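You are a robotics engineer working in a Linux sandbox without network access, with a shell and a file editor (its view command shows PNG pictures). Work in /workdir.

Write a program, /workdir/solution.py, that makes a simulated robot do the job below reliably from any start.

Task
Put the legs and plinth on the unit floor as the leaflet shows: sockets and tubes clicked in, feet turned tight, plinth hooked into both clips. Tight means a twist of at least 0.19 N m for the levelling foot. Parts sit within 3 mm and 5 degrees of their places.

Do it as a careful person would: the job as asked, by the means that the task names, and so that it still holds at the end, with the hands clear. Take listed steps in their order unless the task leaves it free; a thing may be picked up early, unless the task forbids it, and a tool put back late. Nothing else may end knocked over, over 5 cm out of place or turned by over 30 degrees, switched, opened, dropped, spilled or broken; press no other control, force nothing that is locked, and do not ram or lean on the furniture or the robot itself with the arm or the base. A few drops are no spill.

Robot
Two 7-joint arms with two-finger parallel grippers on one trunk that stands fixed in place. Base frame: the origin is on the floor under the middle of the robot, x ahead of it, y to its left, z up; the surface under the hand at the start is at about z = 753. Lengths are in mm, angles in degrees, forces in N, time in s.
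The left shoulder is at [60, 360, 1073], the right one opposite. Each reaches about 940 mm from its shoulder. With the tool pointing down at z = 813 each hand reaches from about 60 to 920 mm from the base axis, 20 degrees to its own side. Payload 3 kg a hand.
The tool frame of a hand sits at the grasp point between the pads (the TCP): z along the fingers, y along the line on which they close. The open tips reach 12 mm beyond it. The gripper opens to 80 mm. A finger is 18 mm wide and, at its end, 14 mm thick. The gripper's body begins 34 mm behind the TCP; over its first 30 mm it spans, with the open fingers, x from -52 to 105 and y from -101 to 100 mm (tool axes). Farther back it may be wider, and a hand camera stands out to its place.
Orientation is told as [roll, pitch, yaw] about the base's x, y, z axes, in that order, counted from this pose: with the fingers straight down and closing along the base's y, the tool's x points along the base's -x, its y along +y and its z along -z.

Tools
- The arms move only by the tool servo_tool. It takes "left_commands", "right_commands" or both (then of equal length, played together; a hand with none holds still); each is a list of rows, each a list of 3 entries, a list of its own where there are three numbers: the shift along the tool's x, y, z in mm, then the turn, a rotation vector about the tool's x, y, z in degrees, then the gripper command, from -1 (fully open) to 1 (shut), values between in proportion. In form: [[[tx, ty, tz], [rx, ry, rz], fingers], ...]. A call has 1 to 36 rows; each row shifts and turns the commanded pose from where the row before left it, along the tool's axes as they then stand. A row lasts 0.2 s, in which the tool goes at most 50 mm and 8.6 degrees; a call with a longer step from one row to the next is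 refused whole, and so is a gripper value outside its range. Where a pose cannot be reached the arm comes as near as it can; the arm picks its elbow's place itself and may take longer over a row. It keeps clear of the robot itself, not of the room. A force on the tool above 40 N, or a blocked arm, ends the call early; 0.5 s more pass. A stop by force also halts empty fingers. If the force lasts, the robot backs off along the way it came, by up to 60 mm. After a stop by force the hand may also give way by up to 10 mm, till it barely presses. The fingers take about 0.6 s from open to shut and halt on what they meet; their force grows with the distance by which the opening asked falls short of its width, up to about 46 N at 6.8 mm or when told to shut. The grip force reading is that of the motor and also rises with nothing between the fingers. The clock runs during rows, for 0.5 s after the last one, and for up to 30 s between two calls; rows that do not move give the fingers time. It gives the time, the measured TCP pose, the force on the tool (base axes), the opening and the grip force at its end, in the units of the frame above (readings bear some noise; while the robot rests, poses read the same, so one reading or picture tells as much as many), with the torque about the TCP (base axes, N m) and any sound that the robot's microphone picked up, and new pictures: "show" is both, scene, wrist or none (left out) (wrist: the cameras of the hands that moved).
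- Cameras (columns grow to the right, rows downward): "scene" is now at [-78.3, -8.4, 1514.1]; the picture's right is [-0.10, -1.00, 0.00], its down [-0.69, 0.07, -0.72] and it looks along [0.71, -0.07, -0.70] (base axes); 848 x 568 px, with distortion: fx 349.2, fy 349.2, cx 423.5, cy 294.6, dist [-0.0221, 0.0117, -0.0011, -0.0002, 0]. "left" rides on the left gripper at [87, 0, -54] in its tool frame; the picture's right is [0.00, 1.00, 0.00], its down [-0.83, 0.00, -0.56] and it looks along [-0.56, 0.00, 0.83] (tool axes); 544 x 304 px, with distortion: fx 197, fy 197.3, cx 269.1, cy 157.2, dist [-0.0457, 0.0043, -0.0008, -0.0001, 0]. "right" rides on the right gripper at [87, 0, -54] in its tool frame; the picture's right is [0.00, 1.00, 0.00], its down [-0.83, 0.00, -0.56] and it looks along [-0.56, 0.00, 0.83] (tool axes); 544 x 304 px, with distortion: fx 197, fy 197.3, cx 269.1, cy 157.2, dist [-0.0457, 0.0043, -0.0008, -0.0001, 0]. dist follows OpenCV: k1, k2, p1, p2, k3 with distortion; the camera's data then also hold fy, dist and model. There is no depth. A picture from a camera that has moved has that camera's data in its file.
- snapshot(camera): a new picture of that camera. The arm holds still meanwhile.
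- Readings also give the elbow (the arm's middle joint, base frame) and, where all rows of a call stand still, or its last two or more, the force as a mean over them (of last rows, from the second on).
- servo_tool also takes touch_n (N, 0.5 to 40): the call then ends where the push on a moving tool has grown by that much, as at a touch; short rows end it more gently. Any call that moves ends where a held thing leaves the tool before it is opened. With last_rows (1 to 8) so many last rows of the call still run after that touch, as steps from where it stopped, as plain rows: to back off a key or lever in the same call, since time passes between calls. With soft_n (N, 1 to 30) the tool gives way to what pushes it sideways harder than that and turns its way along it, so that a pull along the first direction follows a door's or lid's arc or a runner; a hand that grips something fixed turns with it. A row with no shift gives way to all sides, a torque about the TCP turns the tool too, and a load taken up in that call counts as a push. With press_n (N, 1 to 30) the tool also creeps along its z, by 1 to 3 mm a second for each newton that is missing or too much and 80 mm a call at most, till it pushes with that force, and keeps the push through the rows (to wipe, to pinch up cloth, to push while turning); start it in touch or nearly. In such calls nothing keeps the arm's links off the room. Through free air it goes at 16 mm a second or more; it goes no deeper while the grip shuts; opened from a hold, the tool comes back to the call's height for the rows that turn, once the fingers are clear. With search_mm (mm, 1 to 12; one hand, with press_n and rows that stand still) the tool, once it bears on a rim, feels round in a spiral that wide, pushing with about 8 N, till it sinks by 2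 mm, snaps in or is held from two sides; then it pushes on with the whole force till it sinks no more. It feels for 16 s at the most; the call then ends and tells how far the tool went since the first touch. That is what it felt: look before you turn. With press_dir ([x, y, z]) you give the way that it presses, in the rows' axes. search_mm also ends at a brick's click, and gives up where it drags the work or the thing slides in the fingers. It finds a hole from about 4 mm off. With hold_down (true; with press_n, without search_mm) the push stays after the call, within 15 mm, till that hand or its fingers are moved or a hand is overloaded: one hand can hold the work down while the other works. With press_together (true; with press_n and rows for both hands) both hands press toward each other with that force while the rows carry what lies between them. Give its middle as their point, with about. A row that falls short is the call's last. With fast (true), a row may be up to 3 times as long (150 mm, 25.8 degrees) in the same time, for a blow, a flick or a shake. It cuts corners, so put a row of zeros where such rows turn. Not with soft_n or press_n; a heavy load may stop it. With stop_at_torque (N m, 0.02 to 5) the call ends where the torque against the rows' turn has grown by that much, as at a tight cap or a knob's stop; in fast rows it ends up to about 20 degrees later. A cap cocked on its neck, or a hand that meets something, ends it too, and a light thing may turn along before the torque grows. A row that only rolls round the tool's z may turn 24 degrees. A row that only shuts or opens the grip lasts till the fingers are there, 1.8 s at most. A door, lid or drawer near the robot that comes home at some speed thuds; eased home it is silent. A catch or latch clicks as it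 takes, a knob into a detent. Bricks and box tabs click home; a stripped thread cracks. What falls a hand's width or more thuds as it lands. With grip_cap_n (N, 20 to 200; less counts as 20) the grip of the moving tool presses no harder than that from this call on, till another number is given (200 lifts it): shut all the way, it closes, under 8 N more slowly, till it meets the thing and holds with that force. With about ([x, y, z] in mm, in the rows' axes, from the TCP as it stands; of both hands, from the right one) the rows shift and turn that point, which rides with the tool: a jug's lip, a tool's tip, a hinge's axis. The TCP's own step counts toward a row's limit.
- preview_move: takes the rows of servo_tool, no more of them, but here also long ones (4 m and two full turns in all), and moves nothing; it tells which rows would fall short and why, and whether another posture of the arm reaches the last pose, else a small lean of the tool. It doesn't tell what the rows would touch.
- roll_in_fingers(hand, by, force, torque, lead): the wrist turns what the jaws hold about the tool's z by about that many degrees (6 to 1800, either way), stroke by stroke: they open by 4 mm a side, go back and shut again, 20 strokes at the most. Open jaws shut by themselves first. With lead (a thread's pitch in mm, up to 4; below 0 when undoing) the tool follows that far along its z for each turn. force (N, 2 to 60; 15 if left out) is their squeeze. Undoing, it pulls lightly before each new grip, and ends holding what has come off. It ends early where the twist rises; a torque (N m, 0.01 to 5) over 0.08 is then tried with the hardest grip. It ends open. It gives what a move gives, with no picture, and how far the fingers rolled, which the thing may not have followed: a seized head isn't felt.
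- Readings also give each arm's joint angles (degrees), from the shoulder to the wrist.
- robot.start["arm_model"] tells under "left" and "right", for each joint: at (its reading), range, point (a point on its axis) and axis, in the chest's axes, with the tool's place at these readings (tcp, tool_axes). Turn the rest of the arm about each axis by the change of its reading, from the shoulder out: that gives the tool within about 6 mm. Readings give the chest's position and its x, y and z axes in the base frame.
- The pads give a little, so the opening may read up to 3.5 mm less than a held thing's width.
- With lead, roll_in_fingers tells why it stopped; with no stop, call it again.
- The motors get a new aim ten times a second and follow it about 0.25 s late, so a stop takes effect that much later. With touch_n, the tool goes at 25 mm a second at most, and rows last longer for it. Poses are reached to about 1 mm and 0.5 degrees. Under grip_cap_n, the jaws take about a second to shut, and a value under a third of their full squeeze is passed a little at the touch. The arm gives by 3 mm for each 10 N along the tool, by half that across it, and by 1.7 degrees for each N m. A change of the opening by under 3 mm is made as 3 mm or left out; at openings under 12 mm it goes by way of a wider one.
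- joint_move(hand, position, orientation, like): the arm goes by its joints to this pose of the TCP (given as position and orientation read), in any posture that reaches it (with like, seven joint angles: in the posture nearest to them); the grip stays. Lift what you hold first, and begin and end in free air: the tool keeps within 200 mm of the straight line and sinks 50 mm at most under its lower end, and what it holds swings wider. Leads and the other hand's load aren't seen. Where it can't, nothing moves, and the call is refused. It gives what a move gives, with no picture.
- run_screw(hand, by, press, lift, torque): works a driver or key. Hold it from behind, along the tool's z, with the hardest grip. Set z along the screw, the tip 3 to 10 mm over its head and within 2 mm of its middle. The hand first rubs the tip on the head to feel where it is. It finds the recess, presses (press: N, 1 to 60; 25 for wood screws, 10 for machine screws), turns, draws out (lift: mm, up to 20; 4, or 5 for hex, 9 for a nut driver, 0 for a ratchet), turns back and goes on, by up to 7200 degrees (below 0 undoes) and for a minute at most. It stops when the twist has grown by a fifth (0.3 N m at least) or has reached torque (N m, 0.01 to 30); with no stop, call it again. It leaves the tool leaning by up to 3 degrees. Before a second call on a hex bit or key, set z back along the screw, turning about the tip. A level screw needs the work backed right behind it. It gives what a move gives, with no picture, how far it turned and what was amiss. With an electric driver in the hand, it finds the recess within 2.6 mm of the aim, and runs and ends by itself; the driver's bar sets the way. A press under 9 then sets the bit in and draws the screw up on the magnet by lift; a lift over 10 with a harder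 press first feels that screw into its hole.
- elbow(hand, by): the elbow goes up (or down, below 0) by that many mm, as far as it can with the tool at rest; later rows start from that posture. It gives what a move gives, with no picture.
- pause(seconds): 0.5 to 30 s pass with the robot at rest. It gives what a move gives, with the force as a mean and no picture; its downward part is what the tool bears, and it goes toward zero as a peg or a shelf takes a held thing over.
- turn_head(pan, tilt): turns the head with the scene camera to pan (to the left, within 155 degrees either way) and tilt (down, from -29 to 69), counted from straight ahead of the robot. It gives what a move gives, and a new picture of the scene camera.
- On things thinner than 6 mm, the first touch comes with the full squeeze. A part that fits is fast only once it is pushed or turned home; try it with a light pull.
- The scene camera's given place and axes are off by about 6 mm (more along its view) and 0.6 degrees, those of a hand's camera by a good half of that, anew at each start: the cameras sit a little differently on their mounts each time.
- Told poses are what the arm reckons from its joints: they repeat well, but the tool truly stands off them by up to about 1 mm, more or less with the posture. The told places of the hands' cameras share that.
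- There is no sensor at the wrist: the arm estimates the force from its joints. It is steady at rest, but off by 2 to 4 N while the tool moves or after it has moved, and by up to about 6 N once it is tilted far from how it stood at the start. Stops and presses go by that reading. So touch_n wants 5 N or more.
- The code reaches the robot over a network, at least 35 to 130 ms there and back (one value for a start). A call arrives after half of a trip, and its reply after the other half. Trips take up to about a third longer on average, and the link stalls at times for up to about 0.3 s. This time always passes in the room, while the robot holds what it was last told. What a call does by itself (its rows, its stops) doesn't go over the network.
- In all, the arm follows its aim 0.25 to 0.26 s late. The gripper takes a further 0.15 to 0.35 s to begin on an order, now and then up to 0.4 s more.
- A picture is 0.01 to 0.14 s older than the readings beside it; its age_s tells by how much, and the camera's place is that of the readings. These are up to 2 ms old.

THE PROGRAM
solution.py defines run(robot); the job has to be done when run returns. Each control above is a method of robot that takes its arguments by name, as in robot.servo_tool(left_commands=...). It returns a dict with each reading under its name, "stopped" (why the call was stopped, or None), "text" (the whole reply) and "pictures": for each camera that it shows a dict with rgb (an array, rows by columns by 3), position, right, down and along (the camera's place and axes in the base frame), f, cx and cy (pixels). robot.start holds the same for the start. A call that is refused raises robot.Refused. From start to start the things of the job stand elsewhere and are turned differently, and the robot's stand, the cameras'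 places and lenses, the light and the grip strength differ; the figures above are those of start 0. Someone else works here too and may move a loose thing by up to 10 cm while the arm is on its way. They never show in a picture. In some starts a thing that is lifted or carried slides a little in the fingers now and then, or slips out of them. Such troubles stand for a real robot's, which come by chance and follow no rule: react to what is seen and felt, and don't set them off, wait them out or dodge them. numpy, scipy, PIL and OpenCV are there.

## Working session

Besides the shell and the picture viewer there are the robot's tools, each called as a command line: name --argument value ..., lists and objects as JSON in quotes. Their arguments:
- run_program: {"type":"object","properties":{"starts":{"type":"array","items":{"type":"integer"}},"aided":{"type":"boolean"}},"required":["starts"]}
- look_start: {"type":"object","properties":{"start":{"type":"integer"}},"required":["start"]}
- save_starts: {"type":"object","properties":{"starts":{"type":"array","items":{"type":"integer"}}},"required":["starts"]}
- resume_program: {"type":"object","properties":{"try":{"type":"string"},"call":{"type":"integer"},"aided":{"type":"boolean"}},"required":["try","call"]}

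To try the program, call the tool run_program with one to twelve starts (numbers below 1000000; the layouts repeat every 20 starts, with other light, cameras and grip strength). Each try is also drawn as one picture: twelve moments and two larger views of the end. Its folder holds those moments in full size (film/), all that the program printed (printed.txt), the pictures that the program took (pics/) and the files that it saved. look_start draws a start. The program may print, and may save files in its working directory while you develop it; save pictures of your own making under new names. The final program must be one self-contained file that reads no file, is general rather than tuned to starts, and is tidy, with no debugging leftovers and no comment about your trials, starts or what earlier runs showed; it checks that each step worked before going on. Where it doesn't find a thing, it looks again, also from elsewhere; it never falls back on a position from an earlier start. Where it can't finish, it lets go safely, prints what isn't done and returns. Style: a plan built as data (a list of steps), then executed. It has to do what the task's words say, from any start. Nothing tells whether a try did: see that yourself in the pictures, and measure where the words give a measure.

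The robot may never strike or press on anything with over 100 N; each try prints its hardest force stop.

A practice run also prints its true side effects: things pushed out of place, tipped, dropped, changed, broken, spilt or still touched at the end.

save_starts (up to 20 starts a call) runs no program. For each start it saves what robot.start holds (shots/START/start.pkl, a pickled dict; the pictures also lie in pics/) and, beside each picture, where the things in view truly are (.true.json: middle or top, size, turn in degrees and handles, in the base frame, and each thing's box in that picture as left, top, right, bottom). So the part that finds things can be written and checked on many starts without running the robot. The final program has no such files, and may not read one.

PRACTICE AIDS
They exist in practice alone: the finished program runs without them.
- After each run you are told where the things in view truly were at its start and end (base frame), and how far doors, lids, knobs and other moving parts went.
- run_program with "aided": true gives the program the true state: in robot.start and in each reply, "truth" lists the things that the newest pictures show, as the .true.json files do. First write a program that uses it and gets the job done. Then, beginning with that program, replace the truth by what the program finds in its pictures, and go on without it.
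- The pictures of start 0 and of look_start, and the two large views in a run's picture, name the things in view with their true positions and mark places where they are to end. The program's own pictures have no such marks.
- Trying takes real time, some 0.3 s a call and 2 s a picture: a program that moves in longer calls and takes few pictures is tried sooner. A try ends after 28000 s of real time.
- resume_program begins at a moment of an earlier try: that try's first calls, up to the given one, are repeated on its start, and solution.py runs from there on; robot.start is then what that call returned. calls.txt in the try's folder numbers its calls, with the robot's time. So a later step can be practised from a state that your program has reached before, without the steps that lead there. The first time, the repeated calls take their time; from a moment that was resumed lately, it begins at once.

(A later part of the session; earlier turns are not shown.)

run_program --starts '[13,14,15,16,17,18]' --aided true

```text
start 13: the program ran to its end; ended at 2080 s after 1046 calls; force stops 0; side effects: none; picture: runs/029_start13/film.png
truly, at the start (base frame, mm): plinth clip middle [648.0, -383.0, 766.0], turned -69.0 degrees; plinth clip middle [818.0, -384.0, 766.0], turned -105.0 degrees; plinth board middle [725.0, -451.0, 807.0], turned -180.0 degrees; leg socket middle [600.0, 202.0, 765.0], turned -90.0 degrees; leg tube middle [600.0, -300.0, 785.0], turned -90.0 degrees; levelling foot middle [600.0, 292.0, 769.0], turned -90.0 degrees; leg socket middle [685.0, 202.0, 765.0], turned -90.0 degrees; leg tube middle [685.0, -300.0, 785.0], turned -90.0 degrees; levelling foot middle [685.0, 292.0, 769.0], turned -90.0 degrees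; leg socket middle [770.0, 202.0, 765.0], turned -90.0 degrees; leg tube middle [770.0, -300.0, 785.0], turned -90.0 degrees; levelling foot middle [770.0, 292.0, 769.0], turned -90.0 degrees; leg socket middle [855.0, 202.0, 765.0], turned -90.0 degrees; leg tube middle [855.0, -300.0, 785.0], turned -90.0 degrees; levelling foot middle [855.0, 292.0, 769.0], turned -90.0 degrees
truly, at the end (base frame, mm): plinth clip middle [803.0, -154.0, 809.0], turned -70.0 degrees; plinth clip middle [818.0, -384.0, 766.0], turned -105.0 degrees; plinth board middle [725.0, -451.0, 807.0], turned -180.0 degrees; leg socket middle [792.0, -158.0, 765.0], turned -120.0 degrees; leg tube middle [910.0, -189.0, 759.0], turned 109.0 degrees; levelling foot middle [791.0, -158.0, 847.0], turned -130.0 degrees; leg socket middle [792.0, 38.0, 765.0], turned -102.0 degrees; leg tube middle [792.0, -158.0, 801.0], turned -82.0 degrees; levelling foot middle [619.0, -159.0, 847.0], turned 161.0 degrees; leg socket middle [620.0, -158.0, 765.0], turned -123.0 degrees; leg tube middle [912.0, -228.0, 759.0], turned -75.0 degrees; levelling foot middle [770.0, 292.0, 769.0], turned -90.0 degrees; leg socket middle [620.0, 38.0, 765.0], turned -164.0 degrees; leg tube middle [620.0, -159.0, 802.0], turned -74.0 degrees; levelling foot middle [855.0, 292.0, 769.0], turned -90.0 degrees; cross screwdriver middle [816.0, 1022.0, 841.0], turned -90.0 degrees
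#104 Trying to click in the back right socket: the socket slipped out of the left hand.
#157 Trying to click in the back left socket: the socket slipped out of the left hand.
#180 Trying to click in the back left socket: the socket had to be drawn clear.
#368 Trying to click in the back left socket: cannot find a socket.
#467 Trying to click in the back left socket: the socket is no longer where it was.
#688 Trying to click in the front left socket: the socket is no longer where it was.
#718 Trying to click in the front left socket: the socket slipped out of the left hand.
#776 Trying to click in the front right tube: the tube slipped out of the right hand.
#877 Trying to click in the back right tube: the tube slipped out of the right hand.
#919 Trying to click in the back left tube: there is no way to take a tube to its place.
#922 Trying to click in the back left tube: there is no way to take a tube to its place.
#924 Trying to click in the back left tube: there is no way to take a tube to its place.
#925 Trying to click in the back left tube: there is no way to take a tube to its place.
#925 Trying to click in the back left tube: there is no way to take a tube to its place.
#925 Trying to click in the back left tube: there is no way to take a tube to its place.
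#925 Trying to click in the back left tube: there is no way to take a tube to its place.
#925 Trying to click in the back left tube: there is no way to take a tube to its place.
#925 FAILED click in the back left tube
#928 Trying to click in the front left tube: there is no way to take a tube to its place.
#928 Trying to click in the front left tube: there is no way to take a tube to its place.
#928 Trying to click in the front left tube: there is no way to take a tube to its place.
#928 Trying to click in the front left tube: there is no way to take a tube to its place.
#928 Trying to click in the front left tube: there is no way to take a tube to its place.
#928 Trying to click in the front left tube: there is no way to take a tube to its place.
#928 Trying to click in the front left tube: there is no way to take a tube to its place.
#928 Trying to click in the front left tube: there is no way to take a tube to its place.
#928 FAILED click in the front left tube
#985 Trying to set the back right foot into its tube: the foot slipped out of the left hand.
#1046 Done: sockets and tubes clicked in, feet tight, plinth hooked into both clips.

start 14: the program ran to its end; ended at 1333 s after 722 calls; force stops 0; side effects: none; picture: runs/029_start14/film.png
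truly, at the start (base frame, mm): plinth clip middle [693.0, -382.0, 766.0], turned -73.0 degrees; plinth clip middle [801.0, -386.0, 766.0], turned -100.0 degrees; plinth board middle [725.0, -451.0, 807.0], turned -180.0 degrees; leg socket middle [600.0, 202.0, 765.0], turned -90.0 degrees; leg tube middle [600.0, -300.0, 785.0], turned -90.0 degrees; levelling foot middle [600.0, 292.0, 769.0], turned -90.0 degrees; leg socket middle [685.0, 202.0, 765.0], turned -90.0 degrees; leg tube middle [685.0, -300.0, 785.0], turned -90.0 degrees; levelling foot middle [685.0, 292.0, 769.0], turned -90.0 degrees; leg socket middle [770.0, 202.0, 765.0], turned -90.0 degrees; leg tube middle [770.0, -300.0, 785.0], turned -90.0 degrees; levelling foot middle [770.0, 292.0, 769.0], turned -90.0 degrees; leg socket middle [855.0, 202.0, 765.0], turned -90.0 degrees; leg tube middle [855.0, -300.0, 785.0], turned -90.0 degrees; levelling foot middle [855.0, 292.0, 769.0], turned -90.0 degrees
truly, at the end (base frame, mm): plinth clip middle [803.0, -154.0, 809.0], turned -69.0 degrees; plinth clip middle [801.0, -386.0, 766.0], turned -100.0 degrees; plinth board middle [725.0, -451.0, 807.0], turned -180.0 degrees; leg socket middle [792.0, -158.0, 765.0], turned -120.0 degrees; leg tube middle [791.0, -158.0, 802.0], turned -79.0 degrees; levelling foot middle [791.0, -158.0, 847.0], turned 166.0 degrees; leg socket middle [620.0, -158.0, 765.0], turned -61.0 degrees; leg tube middle [922.0, -128.0, 759.0], turned -178.0 degrees; levelling foot middle [619.0, -158.0, 847.0], turned 143.0 degrees; leg socket middle [620.0, 38.0, 766.0], turned 166.0 degrees; leg tube middle [619.0, -158.0, 802.0], turned -87.0 degrees; levelling foot middle [770.0, 292.0, 769.0], turned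 -90.0 degrees; leg socket middle [792.0, 38.0, 765.0], turned -76.0 degrees; leg tube middle [888.0, -145.0, 764.0], turned -23.0 degrees; levelling foot middle [855.0, 292.0, 769.0], turned -90.0 degrees
#106 Trying to click in the back right socket: the socket slipped out of the left hand.
#158 Trying to click in the back left socket: the socket slipped out of the left hand.
#204 Trying to click in the front left socket: the socket slipped out of the left hand.
#236 Trying to click in the front left socket: the socket slipped out of the left hand.
#287 Trying to click in the front right tube: the tube slipped out of the right hand.
#362 Trying to click in the back right tube: the tube slipped out of the right hand.
#416 Trying to click in the back left tube: the tube slipped out of the right hand.
#434 Trying to click in the back left tube: there is no way to take a tube to its place.
#436 Trying to click in the back left tube: there is no way to take a tube to its place.
#438 Trying to click in the back left tube: there is no way to take a tube to its place.
#439 Trying to click in the back left tube: there is no way to take a tube to its place.
#440 Trying to click in the back left tube: there is no way to take a tube to its place.
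#441 Trying to click in the back left tube: there is no way to take a tube to its place.
#441 Trying to click in the back left tube: there is no way to take a tube to its place.
#441 FAILED click in the back left tube
#443 Trying to click in the front left tube: there is no way to take a tube to its place.
#443 Trying to click in the front left tube: there is no way to take a tube to its place.
#443 Trying to click in the front left tube: there is no way to take a tube to its place.
#443 Trying to click in the front left tube: there is no way to take a tube to its place.
#443 Trying to click in the front left tube: there is no way to take a tube to its place.
#443 Trying to click in the front left tube: there is no way to take a tube to its place.
#443 Trying to click in the front left tube: there is no way to take a tube to its place.
#443 Trying to click in the front left tube: there is no way to take a tube to its place.
#443 FAILED click in the front left tube
#480 Trying to set the front right foot into its tube: the foot slipped out of the right hand.
#551 Trying to set the front right foot into its tube: the foot is no longer where it was.
#581 Trying to set the front right foot into its tube: the fingers do not get down to the foot.
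#662 Trying to set the back right foot into its tube: the foot slipped out of the left hand.
#722 Done: sockets and tubes clicked in, feet tight, plinth hooked into both clips.

start 15: the program ran to its end; ended at 1776 s after 926 calls; force stops 0; side effects: none; picture: runs/029_start15/film.png
truly, at the start (base frame, mm): plinth clip middle [631.0, -392.0, 766.0], turned -80.0 degrees; plinth clip middle [771.0, -371.0, 766.0], turned -95.0 degrees; plinth board middle [725.0, -451.0, 807.0], turned -180.0 degrees; leg socket middle [600.0, 202.0, 765.0], turned -90.0 degrees; leg tube middle [600.0, -300.0, 785.0], turned -90.0 degrees; levelling foot middle [600.0, 292.0, 769.0], turned -90.0 degrees; leg socket middle [685.0, 202.0, 765.0], turned -90.0 degrees; leg tube middle [685.0, -300.0, 785.0], turned -90.0 degrees; levelling foot middle [685.0, 292.0, 769.0], turned -90.0 degrees; leg socket middle [770.0, 202.0, 765.0], turned -90.0 degrees; leg tube middle [770.0, -300.0, 785.0], turned -90.0 degrees; levelling foot middle [770.0, 292.0, 769.0], turned -90.0 degrees; leg socket middle [855.0, 202.0, 765.0], turned -90.0 degrees; leg tube middle [855.0, -300.0, 785.0], turned -90.0 degrees; levelling foot middle [855.0, 292.0, 769.0], turned -90.0 degrees
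truly, at the end (base frame, mm): plinth clip middle [631.0, -392.0, 766.0], turned -80.0 degrees; plinth clip middle [804.0, -154.0, 808.0], turned -70.0 degrees; plinth board middle [725.0, -451.0, 807.0], turned -180.0 degrees; leg socket middle [792.0, -158.0, 765.0], turned -122.0 degrees; leg tube middle [792.0, -158.0, 801.0], turned 166.0 degrees; levelling foot middle [792.0, -158.0, 847.0], turned -154.0 degrees; leg socket middle [792.0, 38.0, 765.0], turned -166.0 degrees; leg tube middle [620.0, -158.0, 801.0], turned 31.0 degrees; levelling foot middle [619.0, -158.0, 847.0], turned 34.0 degrees; leg socket middle [620.0, -158.0, 765.0], turned -120.0 degrees; leg tube middle [620.0, 39.0, 802.0], turned 160.0 degrees; levelling foot middle [714.0, -12.0, 776.0], turned -22.0 degrees; leg socket middle [620.0, 38.0, 766.0], turned -177.0 degrees; leg tube middle [952.0, -126.0, 759.0], turned -64.0 degrees; levelling foot middle [621.0, 40.0, 848.0], turned -115.0 degrees; cross screwdriver middle [816.0, 1022.0, 841.0], turned -90.0 degrees
#108 Trying to click in the back right socket: the socket slipped out of the left hand.
#160 Trying to click in the back left socket: the socket slipped out of the left hand.
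#215 Trying to click in the front left socket: the socket slipped out of the left hand.
#243 Trying to click in the front left socket: the socket slipped out of the left hand.
#299 Trying to click in the front right tube: the tube slipped out of the right hand.
#440 Trying to click in the back right tube: the tube slipped out of the right hand.
#489 Trying to click in the back left tube: the tube slipped out of the right hand.
#521 Trying to click in the back left tube: the tube slipped out of the right hand.
#546 Trying to click in the back left tube: the tube slipped out of the right hand.
#642 Trying to click in the front left tube: there is no way to take a tube to its place.
#644 Trying to click in the front left tube: there is no way to take a tube to its place.
#646 Trying to click in the front left tube: there is no way to take a tube to its place.
#647 Trying to click in the front left tube: there is no way to take a tube to its place.
#647 Trying to click in the front left tube: there is no way to take a tube to its place.
#647 Trying to click in the front left tube: there is no way to take a tube to its place.
#647 Trying to click in the front left tube: there is no way to take a tube to its place.
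#647 Trying to click in the front left tube: there is no way to take a tube to its place.
#647 FAILED click in the front left tube
#687 Trying to set the front right foot into its tube: the foot slipped out of the right hand.
#789 Trying to set the back right foot into its tube: the foot slipped out of the left hand.
#863 Trying to set the back left foot into its tube: the foot slipped out of the left hand.
#926 Done: sockets and tubes clicked in, feet tight, plinth hooked into both clips.

start 16: the program ran to its end; ended at 1011 s after 505 calls; force stops 0; side effects: none; picture: runs/029_start16/film.png
truly, at the start (base frame, mm): plinth clip middle [699.0, -366.0, 766.0], turned -111.0 degrees; plinth clip middle [812.0, -365.0, 766.0], turned -91.0 degrees; plinth board middle [725.0, -451.0, 807.0], turned -180.0 degrees; leg socket middle [600.0, 202.0, 765.0], turned -90.0 degrees; leg tube middle [600.0, -300.0, 785.0], turned -90.0 degrees; levelling foot middle [600.0, 292.0, 769.0], turned -90.0 degrees; leg socket middle [685.0, 202.0, 765.0], turned -90.0 degrees; leg tube middle [685.0, -300.0, 785.0], turned -90.0 degrees; levelling foot middle [685.0, 292.0, 769.0], turned -90.0 degrees; leg socket middle [770.0, 202.0, 765.0], turned -90.0 degrees; leg tube middle [770.0, -300.0, 785.0], turned -90.0 degrees; levelling foot middle [770.0, 292.0, 769.0], turned -90.0 degrees; leg socket middle [855.0, 202.0, 765.0], turned -90.0 degrees; leg tube middle [855.0, -300.0, 785.0], turned -90.0 degrees; levelling foot middle [855.0, 292.0, 769.0], turned -90.0 degrees
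truly, at the end (base frame, mm): plinth clip middle [804.0, -154.0, 808.0], turned -69.0 degrees; plinth clip middle [812.0, -365.0, 766.0], turned -91.0 degrees; plinth board middle [725.0, -451.0, 807.0], turned -180.0 degrees; leg socket middle [792.0, -158.0, 765.0], turned -118.0 degrees; leg tube middle [890.0, -201.0, 759.0], turned -26.0 degrees; levelling foot middle [792.0, -158.0, 847.0], turned 88.0 degrees; leg socket middle [888.0, 106.0, 759.0], turned -40.0 degrees; leg tube middle [792.0, -158.0, 801.0], turned -89.0 degrees; levelling foot middle [619.0, -158.0, 847.0], turned -2.0 degrees; leg socket middle [620.0, -158.0, 765.0], turned -122.0 degrees; leg tube middle [941.0, -77.0, 759.0], turned -65.0 degrees; levelling foot middle [770.0, 292.0, 769.0], turned -90.0 degrees; leg socket middle [876.0, 90.0, 778.0], turned -65.0 degrees; leg tube middle [620.0, -158.0, 801.0], turned -77.0 degrees; levelling foot middle [855.0, 292.0, 769.0], turned -90.0 degrees
#124 Trying to click in the back right socket: the socket slipped out of the left hand.
#178 Trying to click in the back left socket: the socket slipped out of the left hand.
#196 Trying to click in the back left socket: there is no way to take a socket to its place.
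#199 Trying to click in the back left socket: there is no way to take a socket to its place.
#200 Trying to click in the back left socket: there is no way to take a socket to its place.
#201 Trying to click in the back left socket: there is no way to take a socket to its place.
#202 Trying to click in the back left socket: there is no way to take a socket to its place.
#203 Trying to click in the back left socket: there is no way to take a socket to its place.
#203 Trying to click in the back left socket: there is no way to take a socket to its place.
#203 FAILED click in the back left socket
#205 Trying to click in the front left socket: there is no way to take a socket to its place.
#205 Trying to click in the front left socket: there is no way to take a socket to its place.
#205 Trying to click in the front left socket: there is no way to take a socket to its place.
#205 Trying to click in the front left socket: there is no way to take a socket to its place.
#205 Trying to click in the front left socket: there is no way to take a socket to its place.
#205 Trying to click in the front left socket: there is no way to take a socket to its place.
#205 Trying to click in the front left socket: there is no way to take a socket to its place.
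#205 Trying to click in the front left socket: there is no way to take a socket to its place.
#205 FAILED click in the front left socket
#218 Trying to click in the front right tube: the tube slipped out of the right hand.
#267 Trying to click in the back right tube: the tube slipped out of the right hand.
#339 Trying to set the front right foot into its tube: the foot slipped out of the right hand.
#415 Trying to set the back right foot into its tube: the foot slipped out of the left hand.
#445 Trying to set the back right foot into its tube: the left arm does not reach its aim.
#505 Done: sockets and tubes clicked in, feet tight, plinth hooked into both clips.

start 17: the program ran to its end; ended at 1216 s after 648 calls; force stops 0; side effects: none; picture: runs/029_start17/film.png
truly, at the start (base frame, mm): plinth clip middle [678.0, -376.0, 766.0], turned -93.0 degrees; plinth clip middle [804.0, -370.0, 766.0], turned -78.0 degrees; plinth board middle [725.0, -451.0, 807.0], turned -180.0 degrees; leg socket middle [600.0, 202.0, 765.0], turned -90.0 degrees; leg tube middle [600.0, -300.0, 785.0], turned -90.0 degrees; levelling foot middle [600.0, 292.0, 769.0], turned -90.0 degrees; leg socket middle [685.0, 202.0, 765.0], turned -90.0 degrees; leg tube middle [685.0, -300.0, 785.0], turned -90.0 degrees; levelling foot middle [685.0, 292.0, 769.0], turned -90.0 degrees; leg socket middle [770.0, 202.0, 765.0], turned -90.0 degrees; leg tube middle [770.0, -300.0, 785.0], turned -90.0 degrees; levelling foot middle [770.0, 292.0, 769.0], turned -90.0 degrees; leg socket middle [855.0, 202.0, 765.0], turned -90.0 degrees; leg tube middle [855.0, -300.0, 785.0], turned -90.0 degrees; levelling foot middle [855.0, 292.0, 769.0], turned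 -90.0 degrees
truly, at the end (base frame, mm): plinth clip middle [803.0, -153.0, 809.0], turned -68.0 degrees; plinth clip middle [804.0, -370.0, 766.0], turned -78.0 degrees; plinth board middle [725.0, -451.0, 807.0], turned -180.0 degrees; leg socket middle [792.0, -158.0, 765.0], turned -120.0 degrees; leg tube middle [792.0, -158.0, 801.0], turned -6.0 degrees; levelling foot middle [791.0, -158.0, 847.0], turned -92.0 degrees; leg socket middle [620.0, 38.0, 765.0], turned -135.0 degrees; leg tube middle [862.0, -229.0, 759.0], turned -87.0 degrees; levelling foot middle [691.0, 23.0, 784.0], turned -95.0 degrees; leg socket middle [620.0, -158.0, 765.0], turned -122.0 degrees; leg tube middle [620.0, -158.0, 801.0], turned -89.0 degrees; levelling foot middle [620.0, -158.0, 847.0], turned -124.0 degrees; leg socket middle [974.0, 214.0, 760.0], turned 27.0 degrees; leg tube middle [620.0, 38.0, 801.0], turned -23.0 degrees; levelling foot middle [620.0, 37.0, 847.0], turned -21.0 degrees
#105 Trying to click in the back right socket: the socket slipped out of the left hand.
#159 Trying to click in the back left socket: the socket slipped out of the left hand.
#182 Trying to click in the back left socket: the socket had to be drawn clear.
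#221 Trying to click in the front left socket: there is no way to take a socket to its place.
#223 Trying to click in the front left socket: there is no way to take a socket to its place.
#225 Trying to click in the front left socket: there is no way to take a socket to its place.
#227 Trying to click in the front left socket: there is no way to take a socket to its place.
#227 Trying to click in the front left socket: there is no way to take a socket to its place.
#227 Trying to click in the front left socket: there is no way to take a socket to its place.
#227 Trying to click in the front left socket: there is no way to take a socket to its place.
#227 Trying to click in the front left socket: there is no way to take a socket to its place.
#227 FAILED click in the front left socket
#241 Trying to click in the front right tube: the tube slipped out of the right hand.
#336 Trying to click in the back right tube: the tube slipped out of the right hand.
#387 Trying to click in the back left tube: the tube slipped out of the right hand.
#500 Trying to set the front right foot into its tube: the foot slipped out of the right hand.
#555 Trying to set the back right foot into its tube: the foot slipped out of the left hand.
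#609 Trying to set the back left foot into its tube: the foot slipped out of the left hand.
#648 Done: sockets and tubes clicked in, feet tight, plinth hooked into both clips.

start 18: the program ran to its end; ended at 977 s after 447 calls; force stops 0; side effects: none; picture: runs/029_start18/film.png
truly, at the start (base frame, mm): plinth clip middle [620.0, -373.0, 766.0], turned -114.0 degrees; plinth clip middle [746.0, -368.0, 766.0], turned -103.0 degrees; plinth board middle [725.0, -451.0, 807.0], turned -180.0 degrees; leg socket middle [600.0, 202.0, 765.0], turned -90.0 degrees; leg tube middle [600.0, -300.0, 785.0], turned -90.0 degrees; levelling foot middle [600.0, 292.0, 769.0], turned -90.0 degrees; leg socket middle [685.0, 202.0, 765.0], turned -90.0 degrees; leg tube middle [685.0, -300.0, 785.0], turned -90.0 degrees; levelling foot middle [685.0, 292.0, 769.0], turned -90.0 degrees; leg socket middle [770.0, 202.0, 765.0], turned -90.0 degrees; leg tube middle [770.0, -300.0, 785.0], turned -90.0 degrees; levelling foot middle [770.0, 292.0, 769.0], turned -90.0 degrees; leg socket middle [855.0, 202.0, 765.0], turned -90.0 degrees; leg tube middle [855.0, -300.0, 785.0], turned -90.0 degrees; levelling foot middle [855.0, 292.0, 769.0], turned -90.0 degrees
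truly, at the end (base frame, mm): plinth clip middle [803.0, -153.0, 808.0], turned -68.0 degrees; plinth clip middle [746.0, -368.0, 766.0], turned -103.0 degrees; plinth board middle [725.0, -451.0, 807.0], turned -180.0 degrees; leg socket middle [792.0, -158.0, 765.0], turned -120.0 degrees; leg tube middle [900.0, -221.0, 770.0], turned -72.0 degrees; levelling foot middle [792.0, -158.0, 847.0], turned -120.0 degrees; leg socket middle [940.0, 64.0, 760.0], turned -83.0 degrees; leg tube middle [792.0, -158.0, 801.0], turned -87.0 degrees; levelling foot middle [619.0, -157.0, 847.0], turned 86.0 degrees; leg socket middle [620.0, -158.0, 765.0], turned -120.0 degrees; leg tube middle [740.0, -247.0, 764.0], turned -56.0 degrees; levelling foot middle [770.0, 292.0, 769.0], turned -90.0 degrees; leg socket middle [889.0, 121.0, 760.0], turned 12.0 degrees; leg tube middle [619.0, -158.0, 802.0], turned -78.0 degrees; levelling foot middle [855.0, 292.0, 769.0], turned -90.0 degrees
#106 Trying to click in the back right socket: the socket slipped out of the left hand.
#156 Trying to click in the back left socket: the socket slipped out of the left hand.
#174 Trying to click in the back left socket: there is no way to take a socket to its place.
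#177 Trying to click in the back left socket: there is no way to take a socket to its place.
#179 Trying to click in the back left socket: there is no way to take a socket to its place.
#180 Trying to click in the back left socket: there is no way to take a socket to its place.
#181 Trying to click in the back left socket: there is no way to take a socket to its place.
#182 Trying to click in the back left socket: there is no way to take a socket to its place.
#182 Trying to click in the back left socket: there is no way to take a socket to its place.
#182 FAILED click in the back left socket
#185 Trying to click in the front left socket: there is no way to take a socket to its place.
#185 Trying to click in the front left socket: there is no way to take a socket to its place.
#185 Trying to click in the front left socket: there is no way to take a socket to its place.
#185 Trying to click in the front left socket: there is no way to take a socket to its place.
#185 Trying to click in the front left socket: there is no way to take a socket to its place.
#185 Trying to click in the front left socket: there is no way to take a socket to its place.
#185 Trying to click in the front left socket: there is no way to take a socket to its place.
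#185 Trying to click in the front left socket: there is no way to take a socket to its place.
#185 FAILED click in the front left socket
#197 Trying to click in the front right tube: the tube slipped out of the right hand.
#247 Trying to click in the back right tube: the tube slipped out of the right hand.
#270 Trying to click in the back right tube: the fingers do not get down to the tube.
#295 Trying to click in the back right tube: the fingers do not get down to the tube.
#386 Trying to set the back right foot into its tube: the foot slipped out of the left hand.
#447 Done: sockets and tubes clicked in, feet tight, plinth hooked into both clips.
```

```bash
cd /workdir; ls; ls runs | tail -30; wc -l src/*; cat src/10_geometry.py src/15_parts.py
```

```text
dev
pics
runs
shots
solution.py
src
src_old
start0
024_start108
024_start209
024_start312
024_start413
024_start514
024_start615
024_start702
024_start805
025_start615
025_start702
025_start805
026_start1
026_start2
026_start3
026_start4
026_start5
026_start6
027_start10
027_start11
027_start12
027_start7
027_start8
027_start9
028_start12
029_start13
029_start14
029_start15
029_start16
029_start17
029_start18
  209 src/10_geometry.py
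   70 src/15_parts.py
  366 src/20_vision.py
  248 src/30_arm.py
  189 src/40_cell.py
  210 src/50_moves.py
  353 src/60_steps.py
 1645 total
"""Fits the legs and the plinth to a kitchen unit's floor.

The parts are found by laying the outlines of simple models on the edges in the hand cameras' pictures. Each one is
taken with a grip that suits both where it lies and where it goes, lined up by a picture of it and its place, pressed
home by feel and looked at once more. PLAN, at the end, lists the steps.
"""
import itertools
from dataclasses import dataclass, field, replace
from functools import cached_property

import cv2
import numpy as np
from scipy.ndimage import gaussian_filter, map_coordinates, maximum_filter
from scipy.optimize import least_squares
from scipy.spatial.transform import Rotation

# ---------------------------------------------------------------------------- geometry
# Lengths are in mm and angles in degrees. A pose is a 4 x 4 matrix.

X, Y, Z = np.eye(3)
inverse = np.linalg.inv


def length(v):
    return np.linalg.norm(v, axis=-1)


def unit(v):
    return v / length(v)[..., None]


def turn(axis, degrees):
    return Rotation.from_rotvec(np.multiply(axis, degrees), degrees=True).as_matrix()


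def frame(origin=(0, 0, 0), axes=np.eye(3)):
    pose = np.eye(4)
    pose[:3, :3], pose[:3, 3] = axes, origin
    return pose


def shifted(pose, shift):
    return frame(pose[:3, 3] + shift, pose[:3, :3])


def spun(pose, degrees):
    return pose @ frame(axes=turn(Z, degrees))


def carry(pose, points):
    return np.asarray(points, float) @ pose[:3, :3].T + pose[:3, 3]


def difference(a, b):
    """The shift and the rotation vector that take pose a to pose b, in the axes of a."""
    step = inverse(a) @ b
    return step[:3, 3], Rotation.from_matrix(step[:3, :3]).as_rotvec(degrees=True)


def axes_along(z, x_hint):
    z = unit(z)
    x = unit(x_hint - z * (x_hint @ z))
    return np.column_stack([x, np.cross(z, x), z])


def heading(v):
    return np.degrees(np.arctan2(v[..., 1], v[..., 0]))


def wrap(degrees):
    return (degrees + 180) % 360 - 180


def angle_between(a, b):
    return np.degrees(np.arccos(np.clip(unit(a) @ unit(b), -1, 1)))


def tilt_of(pose):
    return angle_between(pose[:3, 2], Z)


def grid(*ticks):
    return np.stack(np.meshgrid(*ticks, indexing="ij"), axis=-1).astype(float)


def circle(radius, z=0.0, count=32):
    angles = np.linspace(0, 2 * np.pi, count, endpoint=False)
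    return np.column_stack([radius * np.cos(angles), radius * np.sin(angles), np.full(count, z)])


def spaced(low, high, step):
    return np.linspace(low, high, int(np.ceil(abs(high - low) / step)) + 1)


@dataclass
class Box:
    low: tuple
    high: tuple

    @cached_property
    def corners(self):
        return grid(*zip(self.low, self.high)).reshape(-1, 3)

    def surface(self, step):
        points = grid(*(spaced(a, b, step) for a, b in zip(self.low, self.high))).reshape(-1, 3)
        return points[(np.isclose(points, self.low) | np.isclose(points, self.high)).any(axis=1)]

    def distance(self, points):
        out = np.maximum(self.low - points, points - self.high)
        return length(np.maximum(out, 0)) + np.minimum(out.max(axis=-1), 0)


@dataclass
class Drum:
    """A cylinder along z; with a bore it is a pipe, with a low radius a cone."""
    radius: float
    low: float
    high: float
    centre: tuple = (0, 0, 0)
    bore: float = -np.inf
    low_radius: float = 0.0

    @cached_property
    def corners(self):
        return np.vstack([circle(self.low_radius or self.radius, self.low),
                          circle(self.radius, self.high)]) + self.centre

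    def surface(self, step):
        count = max(6, int(2 * np.pi * self.radius / step))
        return np.vstack([circle(self.radius, z, count) for z in spaced(self.low, self.high, step)]) + self.centre

    def distance(self, points):
        points = points - self.centre
        r, z = length(points[..., :2]), points[..., 2]
        side, end = np.maximum(r - self.radius, self.bore - r), np.maximum(self.low - z, z - self.high)
        return np.hypot(np.maximum(side, 0), np.maximum(end, 0)) + np.minimum(np.maximum(side, end), 0)


@dataclass(eq=False)
class Shape:
    name: str
    colour: str
    solids: list
    round: bool = False                         # looks the same at any turn about its z
    tilts: tuple = (0,)                         # the tilts at which it comes to rest on a flat top
    drops: tuple = ()                           # further tilts from which, let go, it tips to a more upright one
    yaws: range = range(0, 360, 24)             # the headings to try when looking for it
    sunk: float = 0.0                           # how deep it stands in its tray
    seat: float = 0.0                           # its height over the unit floor when fitted
    entry: float = 0.0                          # how far above that it first meets what takes it
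    grips: list = field(default_factory=list)
    dark_marks: tuple = ()                      # points, and the way they face, that tell it from itself flipped
    flip: np.ndarray = None

    @cached_property
    def corners(self):
        return np.vstack([solid.corners for solid in self.solids])

    @cached_property
    def middle(self):
        return (self.corners.min(axis=0) + self.corners.max(axis=0)) / 2

    @cached_property
    def size(self):
        return float(length(self.corners - self.middle).max())

    @cached_property
    def surface(self):
        return np.vstack([solid.surface(max(12.0, self.size / 8)) for solid in self.solids])

    def resting(self, spot, tilt=0, yaw=0):
        """The pose in which it lies on a flat top with its middle over the spot."""
        axes = turn(Z, yaw) @ turn(Y, tilt)
        return frame((*(spot - axes @ self.middle)[:2], spot[2] - (self.corners @ axes[2]).min()), axes)


@dataclass(eq=False)
class Body:
    shape: Shape
    pose: np.ndarray
    ground: float = -np.inf                     # the height of the top that it stands on or in

    @property
    def middle(self):
        return carry(self.pose, self.shape.middle)

    @property
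    def tilt(self):
        return tilt_of(self.pose)

    def at(self, pose):
        return Body(self.shape, pose, self.ground)

    def distance(self, points):
        local = carry(inverse(self.pose), points)
        return np.min([solid.distance(local) for solid in self.shape.solids], axis=0)


def clearance(points, bodies, enough=30.0):
    """The least distance from the points to the bodies, counted up to enough."""
    low, high = points.min(axis=0), points.max(axis=0)
    for body in bodies:
        middle = body.middle
        if length(middle - np.clip(middle, low, high)) < body.shape.size + enough:
            near = points[length(points - middle) < body.shape.size + enough]
            if len(near):
                enough = min(enough, float(body.distance(near).min()))
    return enough

# ---------------------------------------------------------------------------- the things of the job
# Each part is described as it stands when fitted, with z up and x toward the plinth's side.

FINGERS_DOWN = np.diag([-1.0, 1.0, -1.0])


@dataclass(eq=False)
class Grip:
    pose: np.ndarray                # of the tool, in the part's frame
    width: float
    opening: float                  # of the fingers on their way in and out
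    fits: bool                      # the part can be fitted with this grip, not only laid down anew
    back: float                     # how far the tool's middle stays back from the part's axis: the less the surer


def grips(point, width, opening, spins, pitches, fits=True, back=0, rolls=(0,)):
    return [Grip(frame(point, turn(Z, spin) @ turn(Y, pitch) @ turn(X, roll) @ FINGERS_DOWN) @ frame(-back * Z),
                 width, opening, fits, back) for spin, pitch, roll in itertools.product(spins, pitches, rolls)]


def fallen_grips(height, width, pitches, backs=(6, 13)):
    """Grips across a round part that has fallen over: to carry it as it lies, or to tip it toward upright."""
    return [grip for back in backs for sign in (1, -1) for grip in
            grips((0, 0, height), width, width + 16, ALL_ROUND, np.multiply(sign, pitches), False, back)]


ALL_ROUND, UPRIGHT = range(0, 360, 15), range(-30, 31, 10)
SOCKET = Shape("socket", "black", [Drum(7.5, -12, 0), Drum(29, 0, 4), Drum(20.5, 4, 26, bore=16.3)],
               round=True, tilts=(0, 29, 111, 180), drops=(50, 120), sunk=12, seat=0, entry=12,
               grips=grips((0, 0, 25), 41, 56, ALL_ROUND, UPRIGHT)
               + fallen_grips(20, 41, (15, 30, 45, 60, 90, 111)) + fallen_grips(-8, 15, (165, 180), [7])
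               + fallen_grips(2, 58, (70, 80, 90, 111, 140, 150, 160, 180)))
TUBE = Shape("tube", "grey", [Drum(16, 0, 74, bore=10), Drum(19, 33, 36)],
             round=True, tilts=(0, 85, 95, 180), drops=(10,), sunk=10, seat=6, entry=20,
             grips=grips((0, 0, 61), 32, 50, ALL_ROUND, UPRIGHT)
             + fallen_grips(60, 32, (42, 48, 54, 65, 75, 90, 105, 120))
             + fallen_grips(14, 32, (60, 75, 90, 105, 120, 135, 180))
             + grips((0, 0, 37), 74, 80, ALL_ROUND, [0], False, 10, rolls=(90, -90)),
             dark_marks=[((0, 0, 74), Z)], flip=frame((0, 0, 74), turn(X, 180)))
FOOT = Shape("foot", "black", [Drum(9, 0, 30), Drum(14, 30, 35), Drum(22, 35, 41, low_radius=14), Drum(27.5, 41, 53)],
             round=True, tilts=(0, 66, 180), drops=(88,), sunk=15, seat=50.5, entry=29.5,
             grips=grips((0, 0, 50), 54, 72, ALL_ROUND, UPRIGHT)
             + fallen_grips(47, 54, (35, 50, 66, 82, 100)) + fallen_grips(9, 18, (140, 180), [6]))
CLIP = Shape("clip", "red", [Drum(20.3, 0, 16, bore=16.5), Box((18, -4.7, 0), (32, 4.7, 16)),
                             Drum(7.5, 0, 16, centre=(38, 0, 0))], seat=42, entry=38,
             grips=grips((0, 0, 17), 40, 56, (-30, -15, 0, 15, 30, 150, 165, 180, 195, 210), (-15, -8, 0, 8, 15))
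             + grips((12.6, 0, 17.5), 65.8, 80, (90, 270), range(-24, 25, 8))
             + [grip for way in range(90, 271, 30) for grip in
                grips(turn(Z, way) @ (18.4, 0, 17), 5, 24, (way - 90, way + 90), (-15, 0, 15), fits=False)])
PLINTH = Shape("plinth", "grey", [Box((-8, y, 0), (8, y + 74.5, 98)) for y in (-149, -74.5, 0, 74.5)]
               + [Box((-25, y - 5, 45), (-8, y + 5, 70)) for y in (-98, 98)],
               yaws=range(0, 360, 10), seat=0, entry=14,
               grips=[grip for y in (-62, 62) for grip in grips((0, y, 94), 16, 28, (-90, 90), (-35, -30, 0, 30, 35))],
               dark_marks=[((-10, y, 66), -X) for y in (-98, 98)], flip=frame(axes=turn(Z, 180)))
NEEDED = {PLINTH: 1, SOCKET: 4, FOOT: 4, TUBE: 4, CLIP: 2}
PINS = {"front left": (-21, 98, 50), "front right": (-21, -98, 50)}     # on the plinth
EYE, EYE_STALK = (38, 0, 8), [(x, 0, 8) for x in range(26, 42, 3)]      # on a clip

BOARD = 18                                                              # the thickness of the floor and the trays
FLOOR = Shape("floor", "white", [Box((-150, -150, -BOARD), (150, 150, 0))], yaws=range(-40, 50, 10))
HOLES = {"front right": (72, -98, 0), "back right": (-100, -98, 0),
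         "back left": (-100, 98, 0), "front left": (72, 98, 0)}
PLACES = {**HOLES, "front": (131, 0, 0)}
HOLE = Shape("hole", "dark", [Drum(8, -0.1, 0)], round=True)
HOLE_PATTERN = Shape("holes", "dark", [Drum(8, -0.1, 0, centre=place) for place in HOLES.values()])
CLAMP = Shape("clamp", "red", [Box((-21, -11, 0), (21, 11, 28))])
LEAFLET = Shape("leaflet", "paper",
                [Box((0, y, z), (3, y + 140, z + 99)) for y in (-210, -70, 70) for z in (0, 99, 198)],
                tilts=(27,), yaws=range(-40, 50, 10))
```

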